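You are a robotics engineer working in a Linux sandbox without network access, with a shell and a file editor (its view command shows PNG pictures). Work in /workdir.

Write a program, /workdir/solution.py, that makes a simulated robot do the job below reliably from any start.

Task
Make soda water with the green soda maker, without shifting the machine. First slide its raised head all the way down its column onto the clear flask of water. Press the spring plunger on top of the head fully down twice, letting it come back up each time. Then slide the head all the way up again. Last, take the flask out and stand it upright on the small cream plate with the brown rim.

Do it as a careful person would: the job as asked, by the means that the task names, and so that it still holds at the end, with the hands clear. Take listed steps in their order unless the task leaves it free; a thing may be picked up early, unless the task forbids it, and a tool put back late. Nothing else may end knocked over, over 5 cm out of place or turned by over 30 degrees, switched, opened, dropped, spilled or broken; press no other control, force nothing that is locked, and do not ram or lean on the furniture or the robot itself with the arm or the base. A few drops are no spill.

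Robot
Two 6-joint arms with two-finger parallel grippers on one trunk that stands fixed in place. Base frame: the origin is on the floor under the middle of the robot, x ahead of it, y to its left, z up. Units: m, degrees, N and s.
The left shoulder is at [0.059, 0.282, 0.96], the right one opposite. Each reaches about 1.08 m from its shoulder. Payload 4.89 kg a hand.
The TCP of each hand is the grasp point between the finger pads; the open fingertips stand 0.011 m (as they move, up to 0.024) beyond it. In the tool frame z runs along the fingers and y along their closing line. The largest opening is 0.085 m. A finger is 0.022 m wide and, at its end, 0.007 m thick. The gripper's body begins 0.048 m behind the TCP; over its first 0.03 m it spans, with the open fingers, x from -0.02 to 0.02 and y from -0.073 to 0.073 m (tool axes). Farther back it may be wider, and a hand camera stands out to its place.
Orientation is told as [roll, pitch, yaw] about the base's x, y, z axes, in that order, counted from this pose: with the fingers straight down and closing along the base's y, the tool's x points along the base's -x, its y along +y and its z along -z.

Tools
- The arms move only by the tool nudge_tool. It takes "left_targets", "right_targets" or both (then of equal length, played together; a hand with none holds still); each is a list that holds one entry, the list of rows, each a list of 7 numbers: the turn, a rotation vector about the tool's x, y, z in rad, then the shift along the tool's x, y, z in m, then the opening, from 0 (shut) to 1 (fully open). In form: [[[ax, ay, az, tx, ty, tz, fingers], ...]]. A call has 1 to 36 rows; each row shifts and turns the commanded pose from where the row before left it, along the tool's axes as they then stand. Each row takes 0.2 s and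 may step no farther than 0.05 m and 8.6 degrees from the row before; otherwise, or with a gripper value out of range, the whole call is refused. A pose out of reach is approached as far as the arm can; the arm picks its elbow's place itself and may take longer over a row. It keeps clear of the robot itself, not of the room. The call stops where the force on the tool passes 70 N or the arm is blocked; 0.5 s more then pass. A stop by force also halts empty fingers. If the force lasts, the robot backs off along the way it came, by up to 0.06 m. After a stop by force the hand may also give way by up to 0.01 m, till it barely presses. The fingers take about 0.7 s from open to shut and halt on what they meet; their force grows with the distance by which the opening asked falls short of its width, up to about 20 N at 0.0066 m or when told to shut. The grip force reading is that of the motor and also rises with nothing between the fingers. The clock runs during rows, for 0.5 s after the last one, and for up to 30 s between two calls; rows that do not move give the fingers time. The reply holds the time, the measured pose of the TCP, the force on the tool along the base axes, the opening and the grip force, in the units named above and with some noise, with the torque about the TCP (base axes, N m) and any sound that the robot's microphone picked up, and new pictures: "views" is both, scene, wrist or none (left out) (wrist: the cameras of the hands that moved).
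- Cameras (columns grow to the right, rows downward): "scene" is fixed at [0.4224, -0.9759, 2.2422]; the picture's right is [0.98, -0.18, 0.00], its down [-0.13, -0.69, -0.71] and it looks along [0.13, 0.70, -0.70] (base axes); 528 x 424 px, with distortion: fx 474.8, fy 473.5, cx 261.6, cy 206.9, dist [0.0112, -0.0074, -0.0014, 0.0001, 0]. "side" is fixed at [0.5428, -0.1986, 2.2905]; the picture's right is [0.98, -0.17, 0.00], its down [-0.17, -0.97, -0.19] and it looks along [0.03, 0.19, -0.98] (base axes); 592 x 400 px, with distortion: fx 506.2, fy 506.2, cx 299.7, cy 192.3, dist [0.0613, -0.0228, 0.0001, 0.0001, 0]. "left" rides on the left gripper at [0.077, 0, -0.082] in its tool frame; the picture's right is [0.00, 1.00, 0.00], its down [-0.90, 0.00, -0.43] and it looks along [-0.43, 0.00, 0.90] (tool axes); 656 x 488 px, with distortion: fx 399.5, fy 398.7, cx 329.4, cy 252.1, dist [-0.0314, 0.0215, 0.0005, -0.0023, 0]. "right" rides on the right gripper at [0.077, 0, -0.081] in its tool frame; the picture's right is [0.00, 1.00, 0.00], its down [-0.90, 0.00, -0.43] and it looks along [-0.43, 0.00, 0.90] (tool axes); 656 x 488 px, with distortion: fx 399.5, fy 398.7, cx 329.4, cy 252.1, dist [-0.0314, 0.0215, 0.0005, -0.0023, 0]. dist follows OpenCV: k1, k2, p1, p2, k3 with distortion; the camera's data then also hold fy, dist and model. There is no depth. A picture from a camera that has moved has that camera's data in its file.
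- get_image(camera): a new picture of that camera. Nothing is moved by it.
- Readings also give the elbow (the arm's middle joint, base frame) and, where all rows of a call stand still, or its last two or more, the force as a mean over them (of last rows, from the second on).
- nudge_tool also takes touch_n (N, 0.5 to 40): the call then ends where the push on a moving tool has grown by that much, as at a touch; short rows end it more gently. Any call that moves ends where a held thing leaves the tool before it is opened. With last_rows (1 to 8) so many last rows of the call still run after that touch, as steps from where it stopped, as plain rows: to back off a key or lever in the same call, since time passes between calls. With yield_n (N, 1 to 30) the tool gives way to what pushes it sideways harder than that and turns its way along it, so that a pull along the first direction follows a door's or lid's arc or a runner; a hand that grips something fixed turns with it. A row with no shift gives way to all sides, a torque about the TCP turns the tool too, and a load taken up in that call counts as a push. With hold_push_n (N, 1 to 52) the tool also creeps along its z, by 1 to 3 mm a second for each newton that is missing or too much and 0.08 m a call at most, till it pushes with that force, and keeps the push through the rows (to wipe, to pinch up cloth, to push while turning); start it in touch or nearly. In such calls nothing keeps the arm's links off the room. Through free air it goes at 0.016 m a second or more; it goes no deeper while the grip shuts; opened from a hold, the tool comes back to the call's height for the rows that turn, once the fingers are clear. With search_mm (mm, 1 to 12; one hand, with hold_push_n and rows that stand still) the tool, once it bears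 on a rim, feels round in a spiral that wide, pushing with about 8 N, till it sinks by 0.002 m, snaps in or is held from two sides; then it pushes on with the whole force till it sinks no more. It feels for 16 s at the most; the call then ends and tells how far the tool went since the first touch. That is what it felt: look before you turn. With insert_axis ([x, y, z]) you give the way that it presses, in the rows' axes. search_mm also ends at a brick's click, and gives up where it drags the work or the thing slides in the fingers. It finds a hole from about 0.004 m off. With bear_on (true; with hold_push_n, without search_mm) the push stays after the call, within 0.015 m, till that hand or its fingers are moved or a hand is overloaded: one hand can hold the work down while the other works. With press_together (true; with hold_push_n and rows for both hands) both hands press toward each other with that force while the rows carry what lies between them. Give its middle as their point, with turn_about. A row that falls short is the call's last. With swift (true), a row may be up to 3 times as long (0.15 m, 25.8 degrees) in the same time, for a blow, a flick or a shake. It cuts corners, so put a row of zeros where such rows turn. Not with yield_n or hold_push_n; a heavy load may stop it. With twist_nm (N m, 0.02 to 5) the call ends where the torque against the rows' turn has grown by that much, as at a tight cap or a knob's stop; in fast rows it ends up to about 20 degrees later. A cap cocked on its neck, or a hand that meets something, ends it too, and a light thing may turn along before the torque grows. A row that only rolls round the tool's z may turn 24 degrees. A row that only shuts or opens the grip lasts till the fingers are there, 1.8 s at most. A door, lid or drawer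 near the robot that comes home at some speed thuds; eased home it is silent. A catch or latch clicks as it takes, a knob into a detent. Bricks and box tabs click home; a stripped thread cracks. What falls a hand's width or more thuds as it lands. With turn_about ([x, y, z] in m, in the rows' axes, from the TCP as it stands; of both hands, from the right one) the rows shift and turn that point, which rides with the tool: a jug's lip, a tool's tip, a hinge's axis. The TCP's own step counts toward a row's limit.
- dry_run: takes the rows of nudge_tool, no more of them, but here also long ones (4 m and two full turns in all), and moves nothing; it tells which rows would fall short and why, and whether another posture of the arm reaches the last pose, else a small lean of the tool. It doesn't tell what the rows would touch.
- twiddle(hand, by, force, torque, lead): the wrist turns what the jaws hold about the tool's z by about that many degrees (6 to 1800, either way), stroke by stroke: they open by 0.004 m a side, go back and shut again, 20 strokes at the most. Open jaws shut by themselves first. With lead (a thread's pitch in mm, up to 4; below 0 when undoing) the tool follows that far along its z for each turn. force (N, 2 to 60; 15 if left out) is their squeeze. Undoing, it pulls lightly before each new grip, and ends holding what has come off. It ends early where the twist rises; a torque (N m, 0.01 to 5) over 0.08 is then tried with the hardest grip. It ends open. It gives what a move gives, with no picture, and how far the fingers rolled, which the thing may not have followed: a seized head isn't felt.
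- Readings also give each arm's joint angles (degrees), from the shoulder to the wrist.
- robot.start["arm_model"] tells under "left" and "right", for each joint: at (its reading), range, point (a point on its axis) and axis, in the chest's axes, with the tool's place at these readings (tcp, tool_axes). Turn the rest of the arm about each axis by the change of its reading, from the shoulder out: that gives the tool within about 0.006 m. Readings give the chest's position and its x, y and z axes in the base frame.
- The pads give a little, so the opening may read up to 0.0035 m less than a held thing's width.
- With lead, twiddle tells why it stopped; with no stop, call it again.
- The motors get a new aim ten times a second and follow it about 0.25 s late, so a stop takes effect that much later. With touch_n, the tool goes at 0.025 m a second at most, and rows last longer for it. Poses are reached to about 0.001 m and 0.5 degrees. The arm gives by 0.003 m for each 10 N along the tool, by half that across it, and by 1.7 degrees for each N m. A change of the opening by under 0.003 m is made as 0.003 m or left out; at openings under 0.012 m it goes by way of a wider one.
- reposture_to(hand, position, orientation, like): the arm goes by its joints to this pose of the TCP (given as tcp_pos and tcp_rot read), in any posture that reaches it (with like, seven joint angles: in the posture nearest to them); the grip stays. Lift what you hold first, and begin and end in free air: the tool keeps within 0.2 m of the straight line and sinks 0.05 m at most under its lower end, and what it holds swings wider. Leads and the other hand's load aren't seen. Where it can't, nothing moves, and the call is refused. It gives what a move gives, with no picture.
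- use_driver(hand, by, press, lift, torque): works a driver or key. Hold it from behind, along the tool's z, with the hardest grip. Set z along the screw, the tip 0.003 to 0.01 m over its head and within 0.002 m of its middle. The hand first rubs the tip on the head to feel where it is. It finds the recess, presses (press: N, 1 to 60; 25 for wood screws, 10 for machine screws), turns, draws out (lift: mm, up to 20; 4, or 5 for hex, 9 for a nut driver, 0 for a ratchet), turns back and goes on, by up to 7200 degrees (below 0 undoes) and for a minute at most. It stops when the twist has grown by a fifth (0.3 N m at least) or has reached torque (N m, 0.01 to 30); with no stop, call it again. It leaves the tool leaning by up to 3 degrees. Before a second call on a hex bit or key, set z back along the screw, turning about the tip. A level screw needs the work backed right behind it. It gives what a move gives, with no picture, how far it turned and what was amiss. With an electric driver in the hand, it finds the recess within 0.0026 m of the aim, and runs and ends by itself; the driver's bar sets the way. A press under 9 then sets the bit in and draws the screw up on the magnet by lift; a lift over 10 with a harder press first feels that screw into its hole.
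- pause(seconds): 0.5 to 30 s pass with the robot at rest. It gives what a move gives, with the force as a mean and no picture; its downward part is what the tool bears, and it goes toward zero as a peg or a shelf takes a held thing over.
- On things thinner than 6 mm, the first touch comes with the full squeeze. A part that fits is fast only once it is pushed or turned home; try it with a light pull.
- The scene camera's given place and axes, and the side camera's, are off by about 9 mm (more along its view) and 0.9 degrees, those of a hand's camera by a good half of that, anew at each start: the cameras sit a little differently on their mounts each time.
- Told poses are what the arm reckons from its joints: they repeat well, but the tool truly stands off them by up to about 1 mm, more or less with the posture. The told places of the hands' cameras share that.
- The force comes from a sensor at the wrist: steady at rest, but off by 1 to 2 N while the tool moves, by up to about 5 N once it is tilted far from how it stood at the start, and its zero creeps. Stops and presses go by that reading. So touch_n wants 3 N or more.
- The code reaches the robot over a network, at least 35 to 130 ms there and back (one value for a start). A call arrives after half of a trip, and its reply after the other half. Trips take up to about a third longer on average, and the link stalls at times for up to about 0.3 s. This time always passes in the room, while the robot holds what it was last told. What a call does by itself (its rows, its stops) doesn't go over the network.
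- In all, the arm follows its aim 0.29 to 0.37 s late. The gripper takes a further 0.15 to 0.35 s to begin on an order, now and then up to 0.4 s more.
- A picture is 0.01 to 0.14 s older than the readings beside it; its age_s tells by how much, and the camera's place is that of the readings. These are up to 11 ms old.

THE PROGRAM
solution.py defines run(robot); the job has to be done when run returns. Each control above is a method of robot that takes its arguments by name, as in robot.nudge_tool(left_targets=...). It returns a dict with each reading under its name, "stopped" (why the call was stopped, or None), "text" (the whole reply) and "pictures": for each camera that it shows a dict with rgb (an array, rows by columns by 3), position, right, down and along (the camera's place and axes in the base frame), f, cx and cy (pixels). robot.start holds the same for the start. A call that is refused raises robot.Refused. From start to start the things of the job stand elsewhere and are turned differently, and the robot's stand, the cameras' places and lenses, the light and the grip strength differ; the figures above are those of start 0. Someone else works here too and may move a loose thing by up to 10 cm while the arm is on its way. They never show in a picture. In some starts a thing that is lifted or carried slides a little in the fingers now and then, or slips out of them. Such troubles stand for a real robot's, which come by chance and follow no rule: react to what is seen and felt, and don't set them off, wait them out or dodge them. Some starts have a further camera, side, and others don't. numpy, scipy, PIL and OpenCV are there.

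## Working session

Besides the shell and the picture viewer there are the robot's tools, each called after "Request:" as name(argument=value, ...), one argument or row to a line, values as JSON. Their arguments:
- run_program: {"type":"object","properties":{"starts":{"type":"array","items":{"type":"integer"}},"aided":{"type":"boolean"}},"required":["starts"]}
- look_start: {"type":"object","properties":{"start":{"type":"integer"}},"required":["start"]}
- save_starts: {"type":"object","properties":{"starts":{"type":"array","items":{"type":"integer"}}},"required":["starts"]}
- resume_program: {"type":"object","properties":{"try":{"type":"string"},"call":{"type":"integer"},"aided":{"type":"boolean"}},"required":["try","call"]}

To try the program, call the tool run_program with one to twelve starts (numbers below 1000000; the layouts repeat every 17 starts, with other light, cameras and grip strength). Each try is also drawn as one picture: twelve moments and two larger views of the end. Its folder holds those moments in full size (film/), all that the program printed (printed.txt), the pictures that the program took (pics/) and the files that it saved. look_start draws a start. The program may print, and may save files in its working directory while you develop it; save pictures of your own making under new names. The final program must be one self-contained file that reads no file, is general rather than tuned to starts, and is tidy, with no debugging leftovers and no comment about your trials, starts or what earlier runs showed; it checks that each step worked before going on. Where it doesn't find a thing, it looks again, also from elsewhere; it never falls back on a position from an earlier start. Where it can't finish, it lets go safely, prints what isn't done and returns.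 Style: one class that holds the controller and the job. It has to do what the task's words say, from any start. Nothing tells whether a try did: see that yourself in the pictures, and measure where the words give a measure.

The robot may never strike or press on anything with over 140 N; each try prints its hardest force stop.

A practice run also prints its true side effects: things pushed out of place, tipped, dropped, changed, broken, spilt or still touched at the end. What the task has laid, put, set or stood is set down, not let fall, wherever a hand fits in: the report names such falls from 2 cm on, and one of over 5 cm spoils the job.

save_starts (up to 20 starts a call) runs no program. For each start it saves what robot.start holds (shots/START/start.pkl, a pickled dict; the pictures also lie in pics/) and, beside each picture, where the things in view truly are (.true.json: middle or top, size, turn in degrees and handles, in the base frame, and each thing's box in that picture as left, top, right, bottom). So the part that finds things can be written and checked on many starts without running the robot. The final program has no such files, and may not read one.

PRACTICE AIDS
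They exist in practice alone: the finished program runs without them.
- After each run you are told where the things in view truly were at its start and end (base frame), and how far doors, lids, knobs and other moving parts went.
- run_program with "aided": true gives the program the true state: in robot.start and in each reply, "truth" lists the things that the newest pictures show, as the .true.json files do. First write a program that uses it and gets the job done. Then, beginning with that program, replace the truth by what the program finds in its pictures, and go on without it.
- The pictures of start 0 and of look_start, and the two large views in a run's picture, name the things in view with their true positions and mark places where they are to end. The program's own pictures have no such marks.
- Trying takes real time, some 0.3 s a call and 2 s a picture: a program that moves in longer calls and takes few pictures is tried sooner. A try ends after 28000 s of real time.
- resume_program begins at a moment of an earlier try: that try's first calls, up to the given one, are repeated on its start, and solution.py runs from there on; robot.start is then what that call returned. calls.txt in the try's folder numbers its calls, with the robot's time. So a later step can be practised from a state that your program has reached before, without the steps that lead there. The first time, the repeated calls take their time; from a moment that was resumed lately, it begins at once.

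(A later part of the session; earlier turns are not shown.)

View /workdir/dev/z.png

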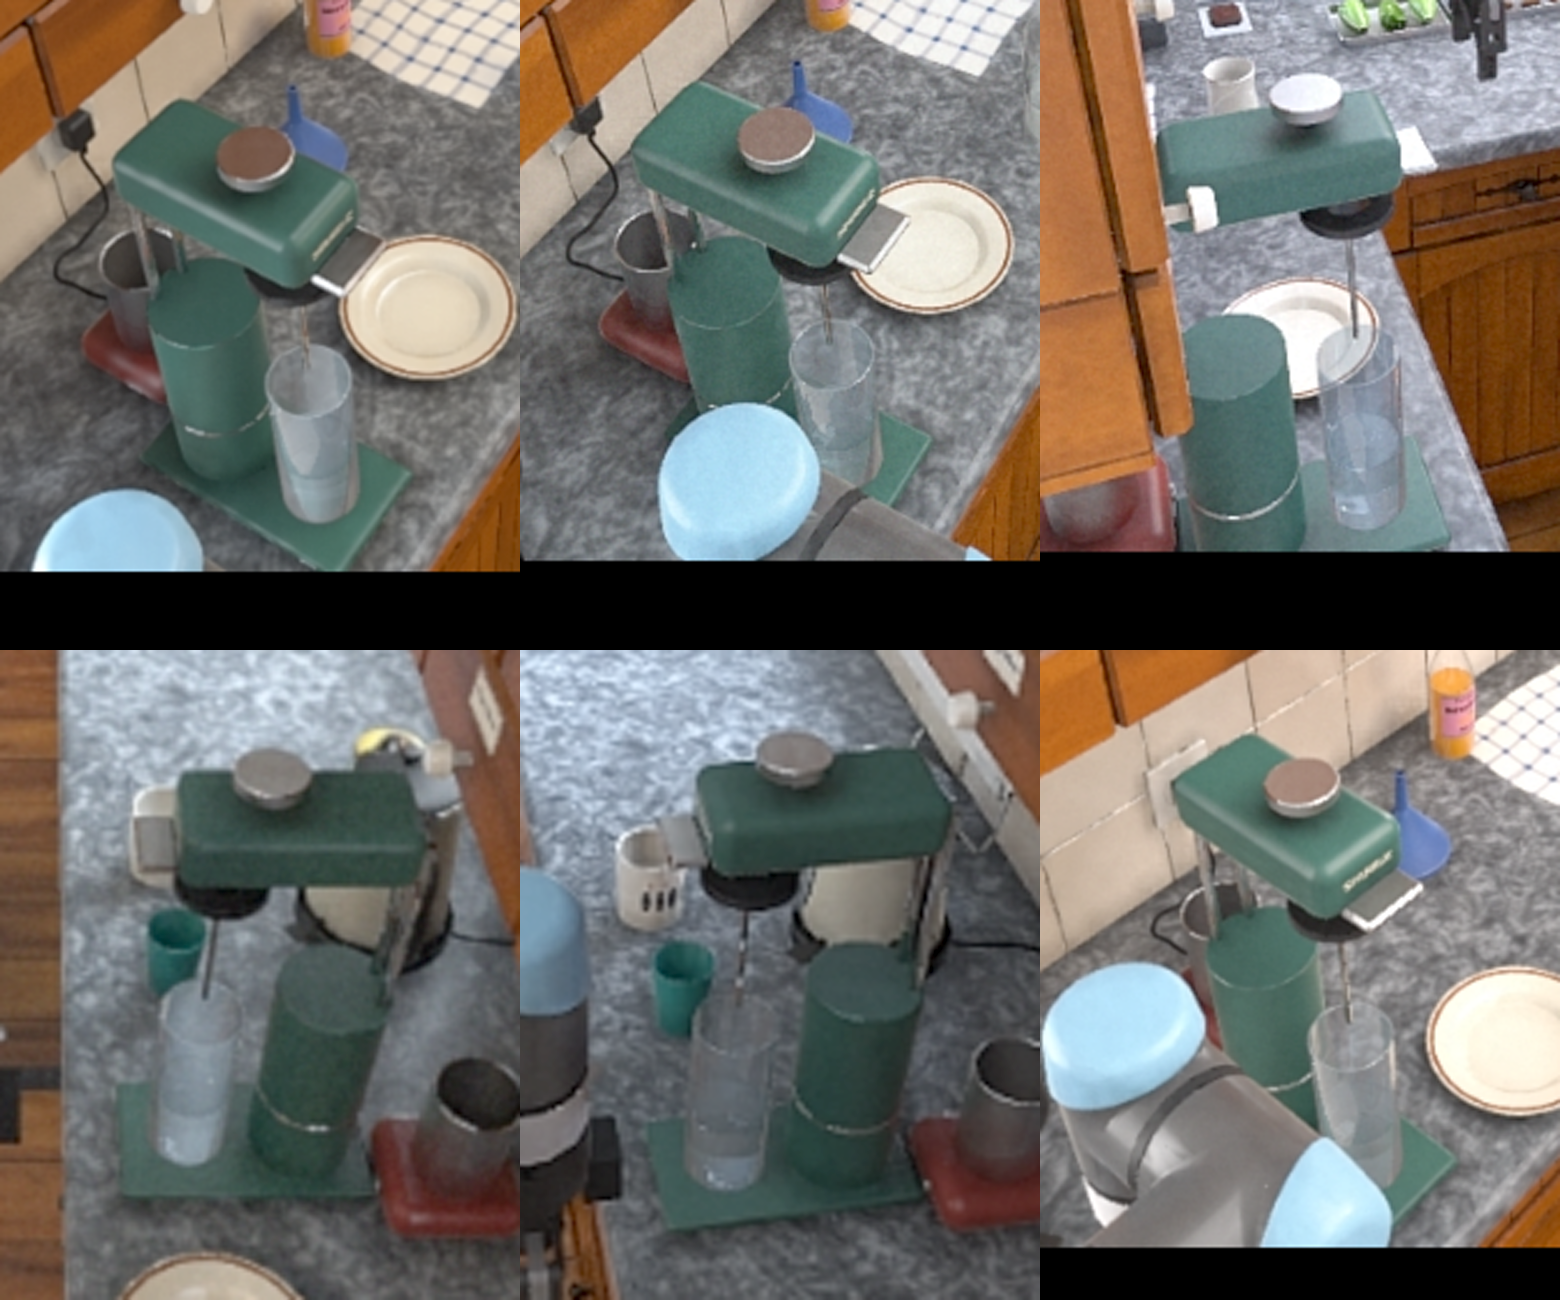

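View /workdir/dev/r_b.png

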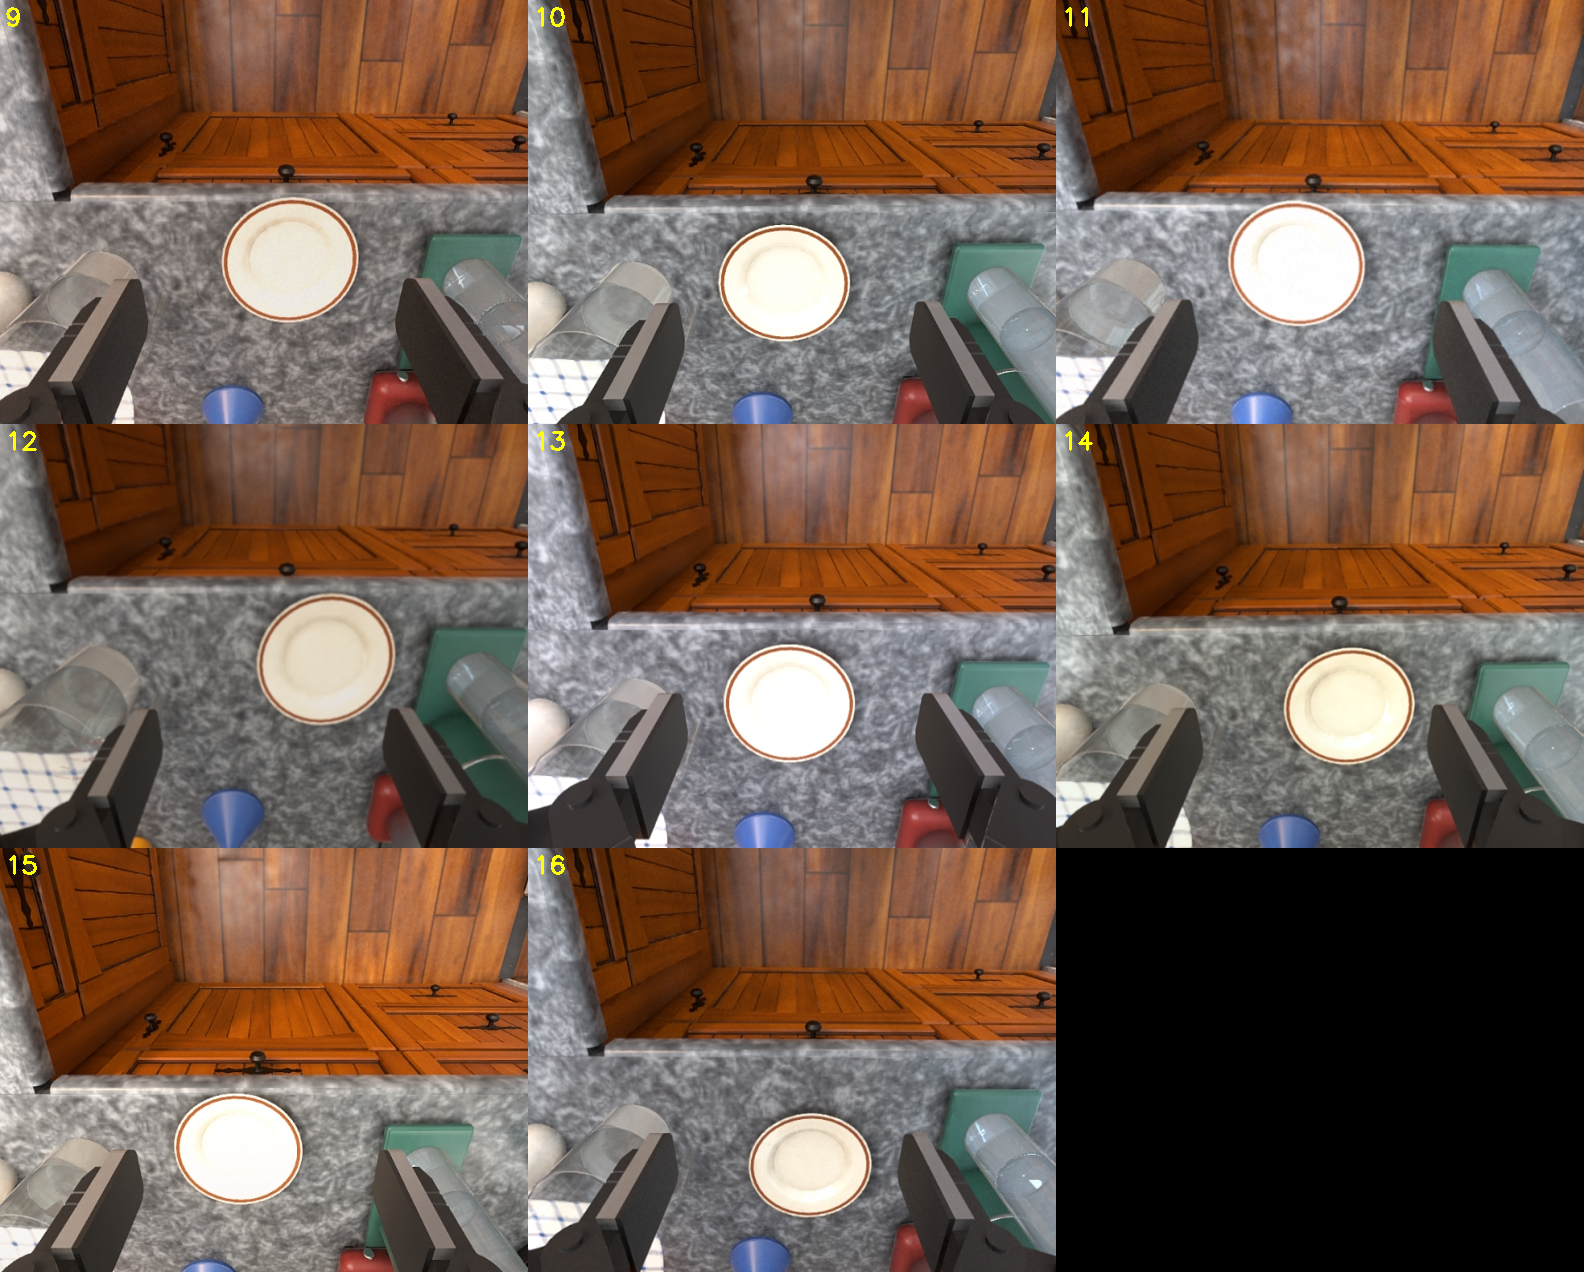

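```bash
cd /workdir; cat > dev/kin.py <<'E'
import pickle, numpy as np
from scipy.spatial.transform import Rotation as Rot
from scipy.optimize import least_squares
S=pickle.load(open('/workdir/shots/0/start.pkl','rb'))
R0=np.diag([-1.,1,-1]); CH=np.array([0,0,0.96])
def fk(hand,q,pts=False):
    m=S['arm_model'][hand]; R=np.eye(3); t=np.zeros(3); P=[]
    for i in range(7):
        p=np.array(m['point'][i]); a=np.array(m['axis'][i])
        P.append(R@p+t+CH)
        if not a.any(): continue
        Ri=Rot.from_rotvec(a/np.linalg.norm(a)*np.radians(q[i]-m['at'][i])).as_matrix()
        t=R@(p-Ri@p)+t; R=R@Ri
    pos=R@np.array(m['tcp'])+t+CH; Rt=R@np.array(m['tool_axes']).T
    return (pos,Rt,np.array(P)) if pts else (pos,Rt)
def tool(yaw,dip,roll):
    """fingers point along yaw, dip degrees below level; roll 0: camera below, 180: camera above"""
    return Rot.from_euler('z',yaw,degrees=True).as_matrix()@Rot.from_euler('y',dip-90,degrees=True).as_matrix()@R0@Rot.from_euler('z',roll,degrees=True).as_matrix()
def ik(hand,pos,R,q0):
    idx=[0,1,3,4,5,6]
    def f(x):
        q=np.zeros(7); q[idx]=x; p,Rt=fk(hand,q)
        return np.r_[p-pos,0.3*Rot.from_matrix(Rt@R.T).as_rotvec()]
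    r=least_squares(f,np.array(q0,float)[idx],x_scale=50)
    q=np.zeros(7); q[idx]=r.x
    return q,np.linalg.norm(r.fun)
def allik(hand,pos,R,n=30):
    rg=np.array(S['arm_model'][hand]['range']); rng=np.random.default_rng(0); out=[]
    for k in range(n):
        q,e=ik(hand,pos,R,rng.uniform(rg[:,0],rg[:,1]))
        q=(q-rg[:,0])%360+rg[:,0]; q[2]=0
        if e<1e-4 and (q<=rg[:,1]+1e-6).all() and not any(abs(q-o).max()<1 for o in out): out.append(q)
    return out
if __name__=='__main__':
    np.set_printoptions(precision=2,suppress=True,linewidth=200)
    for name,p,R in [('tab hi',(0.66,0,1.322),tool(0,0,90)),('tab hi-',(0.66,0,1.322),tool(0,0,-90)),('tab lo',(0.61,-0.04,1.164),tool(0,0,90)),
        ('plunge cam below',(0.743,0,1.24),tool(0,50,0)),('plunge above',(0.743,0,1.24),tool(0,50,180)),
        ('flask below',(0.718,0,1.05),tool(0,20,0)),('flask above',(0.718,0,1.05),tool(0,15,180)),
        ('plate below',(0.72,-0.3,1.05),tool(0,20,0)),('plate above',(0.72,-0.3,1.05),tool(0,15,180)),('plate above near',(0.60,-0.3,1.05),tool(0,15,180))]:
        print(name)
        for q in allik('right',np.array(p),R):
            P=fk('right',q,True)[2]; print('  ',q,'elbow',P[3],'w1',P[4],'w2',P[5])
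E
python3 dev/kin.py
```

```text
tab hi
   [  35.51   20.45    0.     60.17   -9.38 -125.51  -90.  ] elbow [ 0.18 -0.33  1.36] w1 [ 0.49 -0.1   1.42] w2 [0.42 0.   1.42]
   [ 35.5   22.88   0.    86.41 199.29 125.51  90.  ] elbow [ 0.19 -0.32  1.35] w1 [ 0.49 -0.1   1.22] w2 [ 0.42 -0.    1.22]
   [-116.38  -77.94    0.     60.16  252.22   26.39  -90.  ] elbow [ 0.25 -0.05  1.05] w1 [0.3  0.06 1.42] w2 [0.42 0.   1.42]
tab hi-
   [  35.51   20.45    0.     60.2    -9.35 -125.51   90.  ] elbow [ 0.18 -0.33  1.36] w1 [ 0.49 -0.1   1.42] w2 [0.42 0.   1.42]
   [ 35.51  22.89   0.    86.42 199.31 125.51 -90.  ] elbow [ 0.19 -0.32  1.35] w1 [ 0.49 -0.1   1.22] w2 [ 0.42 -0.    1.22]
   [-116.38  -77.97    0.     60.19  252.23   26.38   90.  ] elbow [ 0.25 -0.05  1.05] w1 [0.3  0.06 1.42] w2 [0.42 0.   1.42]
tab lo
   [ 35.08  26.76   0.   107.88 224.64 125.08  90.  ] elbow [ 0.21 -0.3   1.34] w1 [ 0.44 -0.14  1.06] w2 [ 0.37 -0.04  1.06]
   [  35.08   12.8     0.     93.54   16.35 -125.08  -90.  ] elbow [ 0.13 -0.36  1.37] w1 [ 0.44 -0.14  1.26] w2 [ 0.37 -0.04  1.26]
plunge cam below
   [ 27.07  26.47   0.    59.85 123.09 107.02  21.38] elbow [ 0.23 -0.33  1.34] w1 [ 0.57 -0.15  1.37] w2 [ 0.52 -0.04  1.37]
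   [-130.    -82.37    0.     59.62  128.92  -60.5    42.39] elbow [ 0.34 -0.1   1.02] w1 [0.43 0.01 1.38] w2 [ 0.53 -0.07  1.38]
plunge above
   [  27.06   26.45    0.     59.88  123.1   107.01 -158.63] elbow [ 0.23 -0.33  1.34] w1 [ 0.57 -0.15  1.37] w2 [ 0.52 -0.04  1.37]
   [-130.01  -82.38    0.     59.65  128.94  -60.5  -137.62] elbow [ 0.34 -0.1   1.02] w1 [0.43 0.01 1.38] w2 [ 0.53 -0.07  1.38]
flask below
   [ 31.42  36.67   0.    94.9  198.47 119.34  11.8 ] elbow [ 0.27 -0.28  1.3 ] w1 [ 0.52 -0.13  1.04] w2 [ 0.46 -0.02  1.04]
   [  31.43   34.83    0.     67.55  -10.72 -119.34 -168.2 ] elbow [ 0.26 -0.29  1.31] w1 [ 0.59 -0.09  1.22] w2 [0.52 0.02 1.22]
flask above
   [  31.74   33.47    0.     72.29   -1.72 -120.54    9.1 ] elbow [ 0.26 -0.29  1.31] w1 [ 0.58 -0.09  1.21] w2 [0.51 0.02 1.21]
   [  31.73   39.27    0.     94.62  206.41  120.54 -170.91] elbow [ 0.29 -0.27  1.29] w1 [ 0.53 -0.12  1.02] w2 [ 0.46 -0.02  1.02]
plate below
   [ -1.86  22.18   0.   121.22 213.4   88.26  -0.64] elbow [ 0.22 -0.42  1.35] w1 [ 0.45 -0.43  1.04] w2 [ 0.46 -0.3   1.04]
plate above
   [ -1.9   12.57   0.   102.42   9.98 -88.16  -0.49] elbow [ 0.15 -0.42  1.37] w1 [ 0.51 -0.43  1.21] w2 [ 0.51 -0.3   1.21]
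plate above near
   [ -2.66  -3.32   0.   119.84  11.51 -87.43  -0.69] elbow [ 0.04 -0.41  1.38] w1 [ 0.39 -0.43  1.21] w2 [ 0.39 -0.3   1.21]
```

```bash
cd /workdir; cat > dev/t1.py <<'E'
from kin import *
np.set_printoptions(precision=3,suppress=True,linewidth=200)
q0=np.array([0.5,-3.8,0,80.9,77.1,90,0.5])
for p,R in [((0.50,-0.2,1.25),tool(0,15,180)),((0.45,-0.1,1.25),tool(20,15,180)),((0.42,-0.05,1.3),tool(45,15,180)),((0.40,-0.05,1.35),tool(70,15,180))]:
    for q in allik('right',np.array(p),R):
        if q[5]<0 and q[1]>-60:
            print(p,q)
            for s in np.linspace(0,1,7):
                pp,RR,P=fk('right',q0+(q-q0)*s,True)
                a=np.array([0.5126,-0.282,1.2296]); d=np.array(p)-a; t=np.clip((pp-a)@d/(d@d),0,1)
                print('    ',pp,RR[:,2],'off %.2f'%np.linalg.norm(pp-a-t*d),'w1',P[4],'w2',P[5])
E
cd dev; python3 t1.py
```

```text
(0.5, -0.2, 1.25) [  20.46   -12.642    0.      97.652  -20.946 -109.734    5.516]
     [ 0.513 -0.282  1.229] [-0.  0. -1.] off 0.00 w1 [ 0.414 -0.41   1.472] w2 [ 0.413 -0.283  1.472]
     [ 0.42  -0.128  1.239] [-0.29   0.531 -0.796] off 0.11 w1 [ 0.404 -0.39   1.462] w2 [ 0.395 -0.263  1.462]
     [ 0.375 -0.022  1.316] [-0.342  0.882 -0.324] off 0.23 w1 [ 0.392 -0.371  1.452] w2 [ 0.377 -0.245  1.452]
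     [0.405 0.023 1.387] [-0.045  0.994  0.103] off 0.28 w1 [ 0.38  -0.354  1.442] w2 [ 0.357 -0.229  1.442]
     [0.478 0.003 1.392] [0.453 0.862 0.227] off 0.25 w1 [ 0.366 -0.338  1.431] w2 [ 0.336 -0.214  1.431]
     [ 0.525 -0.077  1.327] [0.86  0.51  0.029] off 0.15 w1 [ 0.352 -0.323  1.42 ] w2 [ 0.314 -0.201  1.42 ]
     [ 0.5  -0.2   1.25] [ 0.966 -0.    -0.259] off 0.00 w1 [ 0.336 -0.309  1.409] w2 [ 0.292 -0.19   1.409]
(0.45, -0.1, 1.25) [ 27.548 -13.923   0.     98.555 -20.489 -97.289   1.964]
     [ 0.513 -0.282  1.229] [-0.  0. -1.] off 0.00 w1 [ 0.414 -0.41   1.472] w2 [ 0.413 -0.283  1.472]
     [ 0.412 -0.129  1.235] [-0.302  0.494 -0.816] off 0.05 w1 [ 0.401 -0.383  1.462] w2 [ 0.39  -0.257  1.462]
     [ 0.348 -0.018  1.303] [-0.409  0.83  -0.379] off 0.14 w1 [ 0.387 -0.358  1.452] w2 [ 0.366 -0.233  1.452]
     [0.352 0.04  1.372] [-0.193  0.98   0.039] off 0.21 w1 [ 0.37  -0.335  1.442] w2 [ 0.34  -0.212  1.442]
     [0.404 0.046 1.385] [0.249 0.949 0.195] off 0.20 w1 [ 0.352 -0.315  1.432] w2 [ 0.312 -0.194  1.432]
     [ 0.452 -0.001  1.33 ] [0.682 0.731 0.038] off 0.13 w1 [ 0.333 -0.296  1.421] w2 [ 0.283 -0.18   1.421]
     [ 0.45 -0.1   1.25] [ 0.908  0.33  -0.259] off 0.00 w1 [ 0.312 -0.281  1.409] w2 [ 0.253 -0.168  1.409]
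(0.42, -0.05, 1.3) [ 18.095 -14.299   0.     91.537 -29.481 -64.081  -7.482]
     [ 0.513 -0.282  1.229] [-0.  0. -1.] off 0.00 w1 [ 0.414 -0.41   1.472] w2 [ 0.413 -0.283  1.472]
     [ 0.415 -0.159  1.232] [-0.301  0.416 -0.858] off 0.06 w1 [ 0.4   -0.393  1.47 ] w2 [ 0.392 -0.266  1.47 ]
     [ 0.344 -0.063  1.288] [-0.448  0.736 -0.508] off 0.08 w1 [ 0.385 -0.377  1.469] w2 [ 0.371 -0.25   1.469]
     [ 0.327 -0.001  1.354] [-0.335  0.933 -0.134] off 0.12 w1 [ 0.37  -0.362  1.467] w2 [ 0.35  -0.237  1.467]
     [0.358 0.023 1.387] [-0.003  0.997  0.071] off 0.13 w1 [ 0.354 -0.349  1.464] w2 [ 0.327 -0.225  1.464]
     [0.402 0.008 1.364] [0.394 0.919 0.012] off 0.09 w1 [ 0.338 -0.337  1.462] w2 [ 0.305 -0.215  1.462]
     [ 0.42 -0.05  1.3 ] [ 0.683  0.683 -0.259] off 0.00 w1 [ 0.321 -0.327  1.458] w2 [ 0.282 -0.206  1.458]
(0.4, -0.05, 1.35) [  3.512  -6.843   0.     79.979 -50.742 -27.657 -30.745]
     [ 0.513 -0.282  1.229] [-0.  0. -1.] off 0.00 w1 [ 0.414 -0.41   1.472] w2 [ 0.413 -0.283  1.472]
     [ 0.419 -0.198  1.227] [-0.338  0.33  -0.881] off 0.07 w1 [ 0.409 -0.407  1.476] w2 [ 0.407 -0.28   1.476]
     [ 0.348 -0.125  1.273] [-0.528  0.619 -0.582] off 0.09 w1 [ 0.404 -0.404  1.48 ] w2 [ 0.401 -0.277  1.48 ]
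     [ 0.324 -0.069  1.337] [-0.486  0.839 -0.243] off 0.08 w1 [ 0.399 -0.401  1.484] w2 [ 0.395 -0.274  1.484]
     [ 0.343 -0.036  1.382] [-0.241  0.97  -0.026] off 0.07 w1 [ 0.394 -0.398  1.488] w2 [ 0.388 -0.271  1.488]
     [ 0.38  -0.029  1.387] [ 0.084  0.996 -0.032] off 0.05 w1 [ 0.389 -0.396  1.492] w2 [ 0.382 -0.269  1.492]
     [ 0.4  -0.05  1.35] [ 0.33   0.908 -0.259] off 0.00 w1 [ 0.384 -0.393  1.496] w2 [ 0.376 -0.266  1.496]
```

```bash
cd /workdir; cat > dev/base.py <<'E'
import pickle, time, numpy as np, cv2
from scipy.spatial.transform import Rotation as Rot
np.set_printoptions(precision=4,suppress=True,linewidth=200)
R0=np.diag([-1.,1,-1])
def tool(yaw,dip,roll):
    return Rot.from_euler('z',yaw,degrees=True).as_matrix()@Rot.from_euler('y',dip-90,degrees=True).as_matrix()@R0@Rot.from_euler('z',roll,degrees=True).as_matrix()
def rpy(R):
    import warnings
    with warnings.catch_warnings():
        warnings.simplefilter('ignore')
        return Rot.from_matrix(R@R0.T).as_euler('xyz',degrees=True)
class Ctl:
    def __init__(s,robot):
        s.r=robot; s.s=robot.start; s.open={'left':1.0,'right':1.0}; s.shots=[]
    def pose(s,h):
        return np.array(s.s[h+'_tcp_pos']), Rot.from_euler('xyz',s.s[h+'_tcp_rot'],degrees=True).as_matrix()@R0
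    def log(s,h,tag=''):
        d=s.s
        print(tag,'t=%.1f'%d['clock'],d[h+'_tcp_pos'],d[h+'_tcp_rot'],'F',d[h+'_ft_force'],'M',d[h+'_moment'],'w',d[h+'_width'],d[h+'_grasp_force'],'stop',d['stopped'])
    def rows(s,h,rows,**kw):
        s.s=s.r.nudge_tool(**{h+'_targets':[[list(map(float,r)) for r in rows]]},**kw); return s.s
    def move(s,h,p,R=None,op=None,step=0.03,turn=7.0,hold=1,**kw):
        p0,Ra=s.pose(h); R=Ra if R is None else R; p=np.array(p,float)
        if op is not None: s.open[h]=op
        rv=Rot.from_matrix(Ra.T@R).as_rotvec()
        n=int(max(1,np.ceil(np.linalg.norm(p-p0)/step),np.ceil(np.degrees(np.linalg.norm(rv))/turn)))
        rows=[]; Rc=Ra
        for i in range(n):
            rows.append([*(rv/n),*(Rc.T@(p-p0)/n),s.open[h]]); Rc=Rc@Rot.from_rotvec(rv/n).as_matrix()
        rows+=[[0]*6+[s.open[h]]]*hold
        for k in range(0,len(rows),36):
            s.rows(h,rows[k:k+36],**kw)
            if s.s['stopped']: break
        return s.s
    def grip(s,h,op,n=3):
        s.open[h]=op; return s.rows(h,[[0]*6+[op]]*n)
    def shot(s,cam,tag):
        d=s.r.get_image(camera=cam); p=dict(d['pictures'][cam]); p['tag']=tag; p['cam']=cam
        p['read']={k:v for k,v in s.s.items() if k not in('pictures','text','arm_model')}
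        s.shots.append(p); return p
    def save(s,name='shots.pkl'):
        pickle.dump(s.shots,open(name,'wb'))
E
cat > dev/e1.py <<'E'
def run(robot):
    c=Ctl(robot); h='right'
    c.s=robot.reposture_to(hand=h,position=[0.42,-0.05,1.3],orientation=list(rpy(tool(45,15,180))),like=[18,-14,0,91,-29,-64,-7])
    print(c.s['text']); print(list(c.s))
    d=robot.get_image(camera='right'); print(list(d)); print(d['text'])
    c.shot(h,'a')
    for tag,p,R in [('b',(0.46,0.01,1.30),tool(0,0,180)),('c',(0.46,0.01,1.15),tool(0,0,180)),('d',(0.55,0.01,1.06),tool(0,5,180)),('e',(0.55,0.01,1.322),tool(0,0,90)),
        ('f',(0.58,-0.2,1.3),tool(45,0,180)),('g',(0.58,-0.2,1.12),tool(45,0,180)),('h',(0.52,-0.15,1.15),tool(0,15,180))]:
        c.move(h,p,R); c.log(h,tag); print(c.s[h+'_joint angles']); c.shot(h,tag)
    print(c.s['text'])
    c.shot('scene','end')
    c.save()
E
cat dev/base.py dev/e1.py > solution.py
```

```text
(no output)
```

Request:
run_program(
  starts=[0],
)

```text
start 0: the program ran to its end; ended at 23 s after 18 calls; force stops 0; side effects: none; picture: runs/002_start0/film.png
truly, at the start (base frame, m): soda maker head middle [0.762, 0.01, 1.336], slid to 0.1584 (shut 0.0, open 0.16); soda maker plunger middle [0.743, 0.01, 1.39], slid to -0.0 (shut 0.0, open 0.012); soda flask middle [0.718, 0.01, 1.023], turned 0.0 degrees; side plate middle [0.706, -0.23, 0.922], turned -146.0 degrees; espresso beaker middle [0.72, 0.22, 0.953], turned 0.0 degrees; mug middle [0.734, 0.412, 0.958], turned 40.0 degrees; water jug middle [0.73, -0.5, 0.982], turned 90.0 degrees
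truly, at the end (base frame, m): soda maker head middle [0.762, 0.01, 1.336], slid to 0.1584 (shut 0.0, open 0.16); soda maker plunger middle [0.743, 0.01, 1.39], slid to -0.0 (shut 0.0, open 0.012); soda flask middle [0.718, 0.01, 1.023], turned 0.0 degrees; side plate middle [0.706, -0.23, 0.922], turned -146.0 degrees; espresso beaker middle [0.72, 0.22, 0.953], turned 0.0 degrees; soda maker middle [0.773, 0.01, 1.125], turned -90.0 degrees; mug middle [0.734, 0.412, 0.958], turned 40.0 degrees; frother button middle [0.893, -0.052, 0.937], slid to -0.0 (shut 0.0, open 0.003); water jug middle [0.73, -0.5, 0.982], turned 90.0 degrees
truly, parts that move: soda maker head slides from 0 (shut) to 160 (open) mm: 158.4 at the start, 158.4 to 158.4 on the way, 158.4 at the end; soda maker plunger slides from 0 (shut) to 12 (open) mm: -0 at the start, -0 to -0 on the way, -0 at the end; frother button slides from 0 (shut) to 3 (open) mm: -0 at the start, -0 to -0 on the way, -0 at the end; kettle switch turns from 0 (shut) to 14 (open) degrees: 0 at the start, 0 to 0 on the way, 0 at the end; paper straw drawer slides from 0 (shut) to 160 (open) mm: 0 at the start, 0 to 0 on the way, 0 at the end; coffee filter drawer slides from 0 (shut) to 160 (open) mm: 0 at the start, 0 to 0 on the way, 0 at the end; descaler drawer slides from 0 (shut) to 160 (open) mm: 0 at the start, 0 to 0 on the way, 0 at the end; tea strainer drawer slides from 0 (shut) to 369 (open) mm: 0 at the start, 0 to 0 on the way, 0 at the end
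2
right_grasp_force: 0.1
right_joint angles: [18.2, -14.3, 0.0, 91.6, -29.3, -64.2, -7.4]
right_elbow: [-0.0419, -0.4458, 1.3721]
chest position: [0.0002, -0.0, 0.9598]
chest axes: [[1.0, 0.0, 0.0], [0.0, 1.0, 0.0], [0.0, 0.0, 1.0]]
['stopped', 'text', 'clock', 'left_tcp_pos', 'left_tcp_rot', 'left_ft_force', 'left_moment', 'left_width', 'left_grasp_force', 'left_joint angles', 'left_elbow', 'right_tcp_pos', 'right_tcp_rot', 'right_ft_force', 'right_moment', 'right_width', 'right_grasp_force', 'right_joint angles', 'right_elbow', 'chest position', 'chest axes', 'pictures']
['stopped', 'text', 'taken', 'pictures']
taken
b t=6.3 [0.4607, 0.01, 1.3007] [135.6, 89.9, -44.3] F [2.3, 3.4, -2.4] M [0.01, -0.29, -0.58] w 0.0852 0.0 stop None
[52.7, 6.2, 0.0, 81.2, -2.5, -142.6, -0.2]
c t=8.5 [0.4593, 0.0098, 1.1494] [140.8, 89.9, -39.1] F [2.7, 3.3, -2.0] M [0.02, -0.25, -0.58] w 0.0852 0.1 stop None
[52.8, 9.1, 0.0, 100.4, 19.7, -142.7, -0.2]
d t=10.4 [0.5502, 0.0086, 1.06] [-1.4, 84.7, 178.6] F [2.2, 3.4, -1.9] M [-0.03, -0.19, -0.58] w 0.0852 0.1 stop None
[44.2, 19.5, 0.0, 97.7, 19.9, -134.0, 5.2]
e t=14.0 [0.5494, 0.011, 1.3217] [90.3, -0.3, -90.3] F [2.9, 3.1, -2.2] M [0.02, -0.26, -0.57] w 0.0852 0.1 stop None
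[44.6, 12.2, 0.0, 71.2, -6.2, -134.9, -90.6]
f t=17.9 [0.5797, -0.1994, 1.3] [61.3, 90.0, -73.7] F [1.3, 1.5, 0.1] M [0.05, 0.05, -0.08] w 0.0852 0.0 stop None
[-14.3, -8.9, 0.0, 96.0, -3.0, -30.7, -0.1]
g t=20.2 [0.5793, -0.2, 1.1199] [-72.9, 89.7, 152.2] F [1.7, 1.1, 0.2] M [0.03, 0.04, 0.02] w 0.0852 0.1 stop None
[-14.4, -4.1, 0.0, 118.8, 24.5, -30.6, 0.2]
h t=22.6 [0.5205, -0.1505, 1.1494] [1.0, 75.2, -179.0] F [3.3, 2.8, -0.9] M [-0.09, 0.04, -0.49] w 0.0852 0.1 stop None
[27.6, -4.1, 0.0, 105.4, -5.3, -116.6, 7.3]
clock: 22.6
left_tcp_pos: [0.513, 0.282, 1.2295]
left_tcp_rot: [0.0, 0.0, 0.0]
left_ft_force: [-0.2, 0.4, 0.0]
left_moment: [-0.05, -0.02, -0.02]
left_width: 0.0852
left_grasp_force: 0.2
left_joint angles: [0.5, -3.8, 0.0, 80.9, 77.1, 90.0, 0.5]
left_elbow: [0.032, 0.413, 1.3839]
right_tcp_pos: [0.5205, -0.1505, 1.1494]
right_tcp_rot: [1.0, 75.2, -179.0]
right_ft_force: [3.3, 2.8, -0.9]
right_moment: [-0.09, 0.04, -0.49]
right_width: 0.0852
right_grasp_force: 0.1
right_joint angles: [27.6, -4.1, 0.0, 105.4, -5.3, -116.6, 7.3]
right_elbow: [0.03, -0.4281, 1.3839]
right joints allow a turn about the tool's z of: [160.0, -180.0]
chest position: [0.0002, -0.0, 0.9598]
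chest axes: [[1.0, 0.0, 0.0], [0.0, 1.0, 0.0001], [0.0, -0.0001, 1.0]]
```

```bash
cd /workdir; ls runs/002_start0 runs/002_start0/pics; cat > dev/show.py <<'E'
import sys,pickle,numpy as np,cv2
from PIL import Image
def sheet(ims,cols,name,scale=1.0):
    h=max(i.shape[0] for i in ims); w=max(i.shape[1] for i in ims)
    ims=[cv2.copyMakeBorder(i,0,h-i.shape[0],0,w-i.shape[1],cv2.BORDER_CONSTANT) for i in ims]
    while len(ims)%cols: ims.append(np.zeros((h,w,3),np.uint8))
    im=np.vstack([np.hstack(ims[k:k+cols]) for k in range(0,len(ims),cols)])
    if scale!=1: im=cv2.resize(im,None,fx=scale,fy=scale,interpolation=cv2.INTER_AREA if scale<1 else cv2.INTER_CUBIC)
    Image.fromarray(im).save(name)
if __name__=='__main__':
    sh=pickle.load(open(sys.argv[1],'rb')); cols=int(sys.argv[2]) if len(sys.argv)>2 else 3
    sc=float(sys.argv[3]) if len(sys.argv)>3 else 1
    if len(sys.argv)>4: sh=[p for p in sh if p['tag'] in sys.argv[4].split(',')]
    ims=[]
    for p in sh:
        im=p['rgb'].copy(); cv2.putText(im,p['tag'],(5,25),0,0.8,(255,255,0),2); ims.append(im)
    sheet(ims,cols,'/workdir/dev/v.png',sc)
E
python3 dev/show.py runs/002_start0/shots.pkl 3 0.85
```

```text
runs/002_start0:
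calls.txt
film
film.png
pics
printed.txt
shots.pkl
solution.py

runs/002_start0/pics:
000_left.json
000_left.png
000_right.json
000_right.png
000_scene.json
000_scene.png
000_side.json
000_side.png
002_right.json
002_right.png
003_right.json
003_right.png
006_right.json
006_right.png
008_right.json
008_right.png
010_right.json
010_right.png
013_right.json
013_right.png
015_right.json
015_right.png
018_right.json
018_right.png
020_right.json
020_right.png
021_scene.json
021_scene.png
```

View /workdir/dev/v.png

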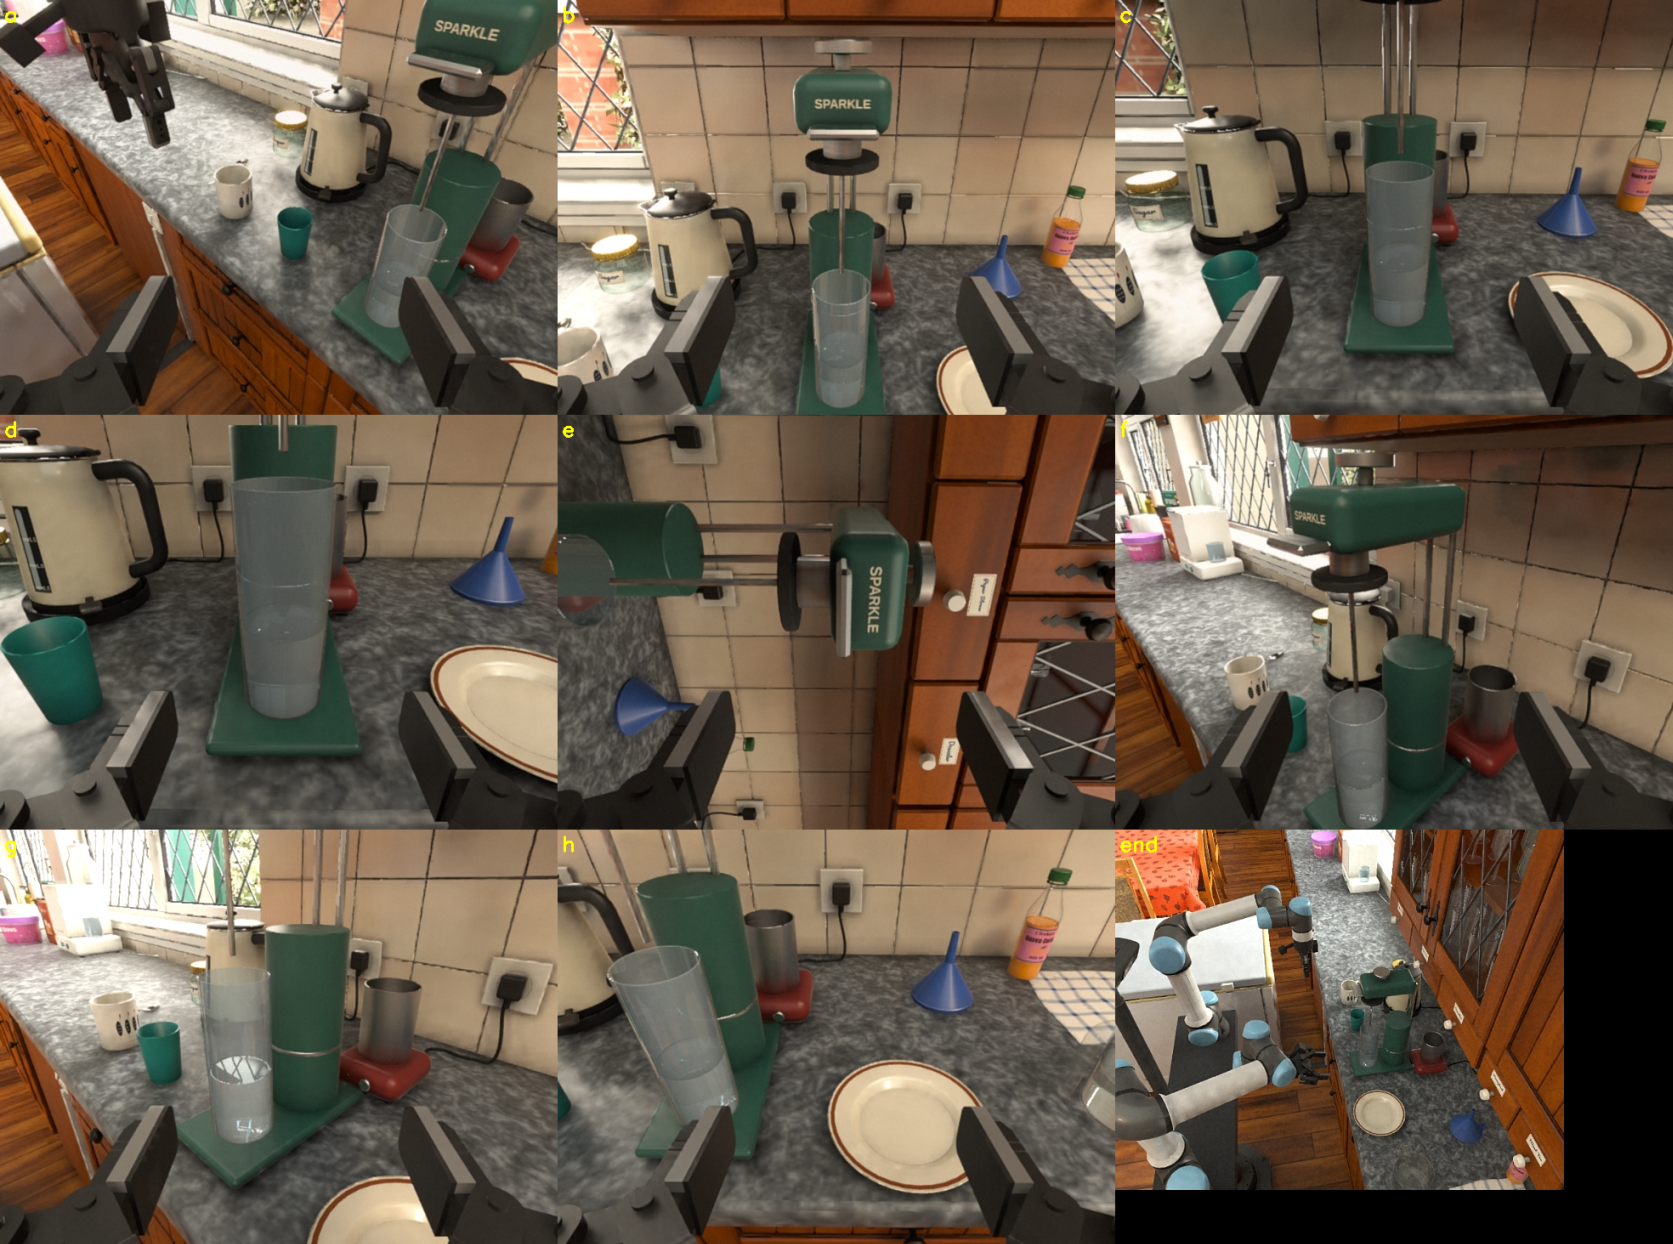

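```bash
cd /workdir; cat > dev/ov.py <<'E'
import sys,pickle,numpy as np,cv2
from show import sheet
def proj(p,X):
    d=np.atleast_2d(X)-p['position']; z=d@p['along']; x=d@p['right']/z; y=d@p['down']/z
    k1,k2,p1,p2,k3=p['dist']; r2=x*x+y*y; g=1+r2*(k1+r2*(k2+r2*k3))
    return np.c_[p['cx']+p['f']*(x*g+2*p1*x*y+p2*(r2+2*x*x)), p['cy']+p['fy']*(y*g+p1*(r2+2*y*y)+2*p2*x*y)]
def box(u0,u1,v,z0,z1):
    L=[]
    for z in (z0,z1): L.append([(u0,-v,z),(u1,-v,z),(u1,v,z),(u0,v,z),(u0,-v,z)])
    for u in (u0,u1):
        for s in (-v,v): L.append([(u,s,z0),(u,s,z1)])
    return L
def circ(u,r,z):
    a=np.linspace(0,2*np.pi,40); return [np.c_[u+r*np.cos(a),r*np.sin(a),0*a+z]]
def draw(p,L,O,k=2,col=(255,255,0),gam=0.7):
    im=cv2.resize((255*(p['rgb']/255.)**gam).astype(np.uint8),None,fx=k,fy=k,interpolation=cv2.INTER_CUBIC)
    for l in L:
        q=(proj(p,np.array(l)+O)+0.5)*k-0.5
        cv2.polylines(im,[np.round(q*16).astype(np.int32)],False,col,1,cv2.LINE_AA,4)
    return im
if __name__=='__main__':
    sh={p['tag']:p for p in pickle.load(open('/workdir/runs/002_start0/shots.pkl','rb'))}
    L=box(-.065,.175,.065,0,.018)+circ(0,.037,.018)+circ(0,.037,.208)+circ(.105,.05,.235)+box(-.042,.15,.045,.405,.46)+box(-.075,-.04,.03,.408,.416)+circ(.025,.03,.486)+circ(0,.04,.37)
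    O=np.array([.718,.01,.91])
    crop={'b':(230,430,20,488),'f':(170,450,20,488),'g':(50,330,0,468)}
    ims=[]
    for t,(a,b,c,d) in crop.items(): ims.append(draw(sh[t],L,O)[2*c:2*d,2*a:2*b])
    sheet(ims,3,'/workdir/dev/v.png')
E
cd dev; python3 ov.py
```

```text
(no output)
```

View /workdir/dev/v.png

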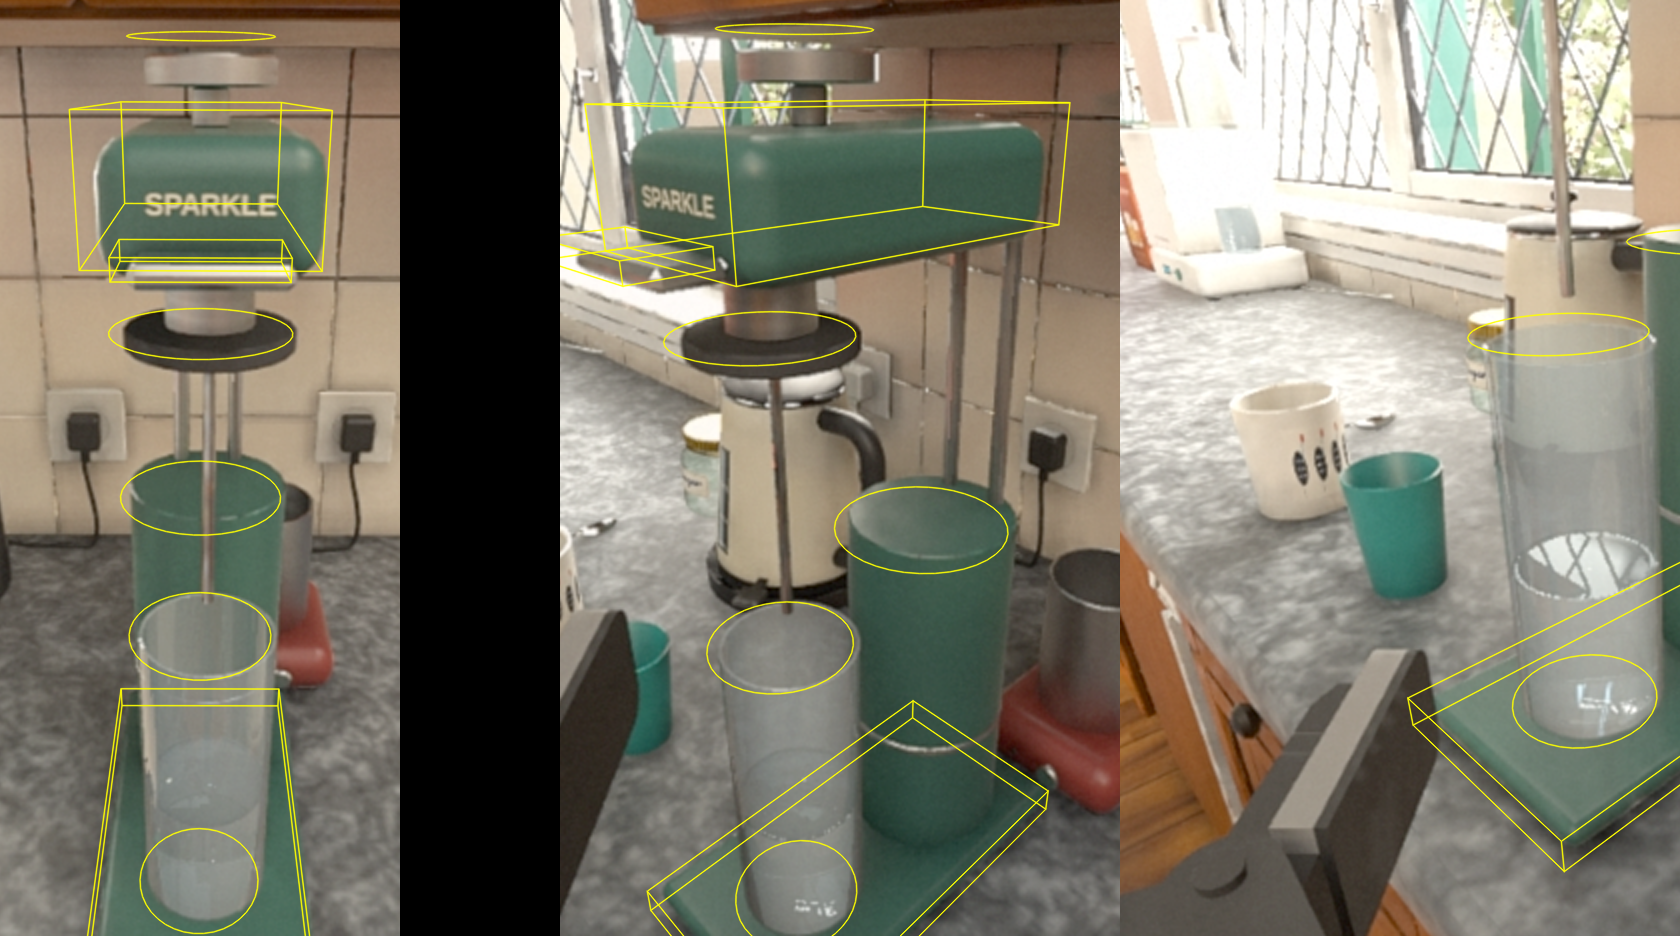

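```bash
cd /workdir; cat > dev/ba.py <<'E'
import sys,pickle,numpy as np,cv2,itertools
from scipy.spatial.transform import Rotation as Rot
from scipy.optimize import least_squares
np.set_printoptions(precision=4,suppress=True,linewidth=200)
def axes(p): 
    U,_,V=np.linalg.svd(np.c_[p['right'],p['down'],p['along']]); return U@V
def rays(p,uv):
    K=np.array([[p['f'],0,p['cx']],[0,p['fy'],p['cy']],[0,0,1]])
    n=cv2.undistortPoints(np.array(uv,float).reshape(-1,1,2),K,np.array(p['dist'],float)).reshape(-1,2)
    d=np.c_[n,np.ones(len(n))]; return d/np.linalg.norm(d,axis=1)[:,None]
def fix(p,e):
    A=axes(p); B=A@Rot.from_rotvec(e[3:6]).as_matrix(); q=dict(p)
    q.update(position=p['position']+A@e[:3],right=B[:,0],down=B[:,1],along=B[:,2]); return q
def calib(sh,verbose=True):
    sift=cv2.SIFT_create(3000,contrastThreshold=0.015,enable_precise_upscale=True); F=[]
    for p in sh:
        g=cv2.cvtColor(p['rgb'],cv2.COLOR_RGB2GRAY); m=np.full(g.shape,255,np.uint8); m[315:,:220]=0; m[315:,460:]=0
        k,d=sift.detectAndCompute(g,m); F.append((rays(p,[x.pt for x in k]),d))
    M=[]
    for i,j in itertools.combinations(range(len(sh)),2):
        mm=[a for a,b in cv2.BFMatcher().knnMatch(F[i][1],F[j][1],2) if a.distance<0.75*b.distance]
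        if mm: M.append((i,j,F[i][0][[a.queryIdx for a in mm]],F[j][0][[a.trainIdx for a in mm]]))
    def res(e):
        C=[fix(p,e) for p in sh]; out=[]
        for i,j,a,b in M:
            a=a@axes(C[i]).T; b=b@axes(C[j]).T; t=C[j]['position']-C[i]['position']
            na=np.cross(t,a); nb=np.cross(t,b)
            out.append(400*(na*b).sum(1)/np.sqrt((na**2).sum(1)+(nb**2).sum(1)))
        return np.concatenate(out)
    e=np.zeros(6)
    for sc in (4,2,1,0.5):
        r=least_squares(res,e,loss='cauchy',f_scale=sc,x_scale=0.005); e=r.x
    rr=res(e); ok=abs(rr)<1.5
    if verbose: print('hand-eye mm',e[:3]*1000,'deg',np.degrees(e[3:]),'n',ok.sum(),len(rr),'rms',rr[ok].std(), 'sd',np.sqrt(np.diag(np.linalg.inv(r.jac.T@r.jac)))*0.4*1000)
    return e
if __name__=='__main__':
    sh=[p for p in pickle.load(open(sys.argv[1],'rb')) if p['cam']=='right']
    e=calib(sh); np.save('/workdir/dev/he.npy',e)
E
cd dev; python3 ba.py ../runs/002_start0/shots.pkl
cat > t2.py <<'E'
from ov import *; from ba import fix
e=np.load('he.npy')
sh={p['tag']:fix(p,e) for p in pickle.load(open('/workdir/runs/002_start0/shots.pkl','rb')) if p['cam']=='right'}
L=box(-.065,.175,.065,0,.018)+circ(0,.034,.018)+circ(0,.034,.208)+circ(.11,.048,.24)+box(-.04,.14,.04,.402,.456)+box(-.072,-.04,.028,.408,.416)+circ(.025,.028,.486)+circ(0,.038,.37)
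O=np.array([.718,.01,.91])
crop={'b':(230,430,20,488),'f':(170,450,20,488),'g':(50,330,0,468)}
ims=[]
for t,(a,b,c,d) in crop.items(): ims.append(draw(sh[t],L,O)[2*c:2*d,2*a:2*b])
sheet(ims,3,'/workdir/dev/v.png')
E
python3 t2.py
```

```text
hand-eye mm [ -2.3478  -2.0235 -11.7033] deg [-0.0831 -0.2533 -0.1925] n 2118 3331 rms 0.3113860767400764 sd [0.0772 0.2071 0.1372 0.2497 0.2141 0.1679]
```

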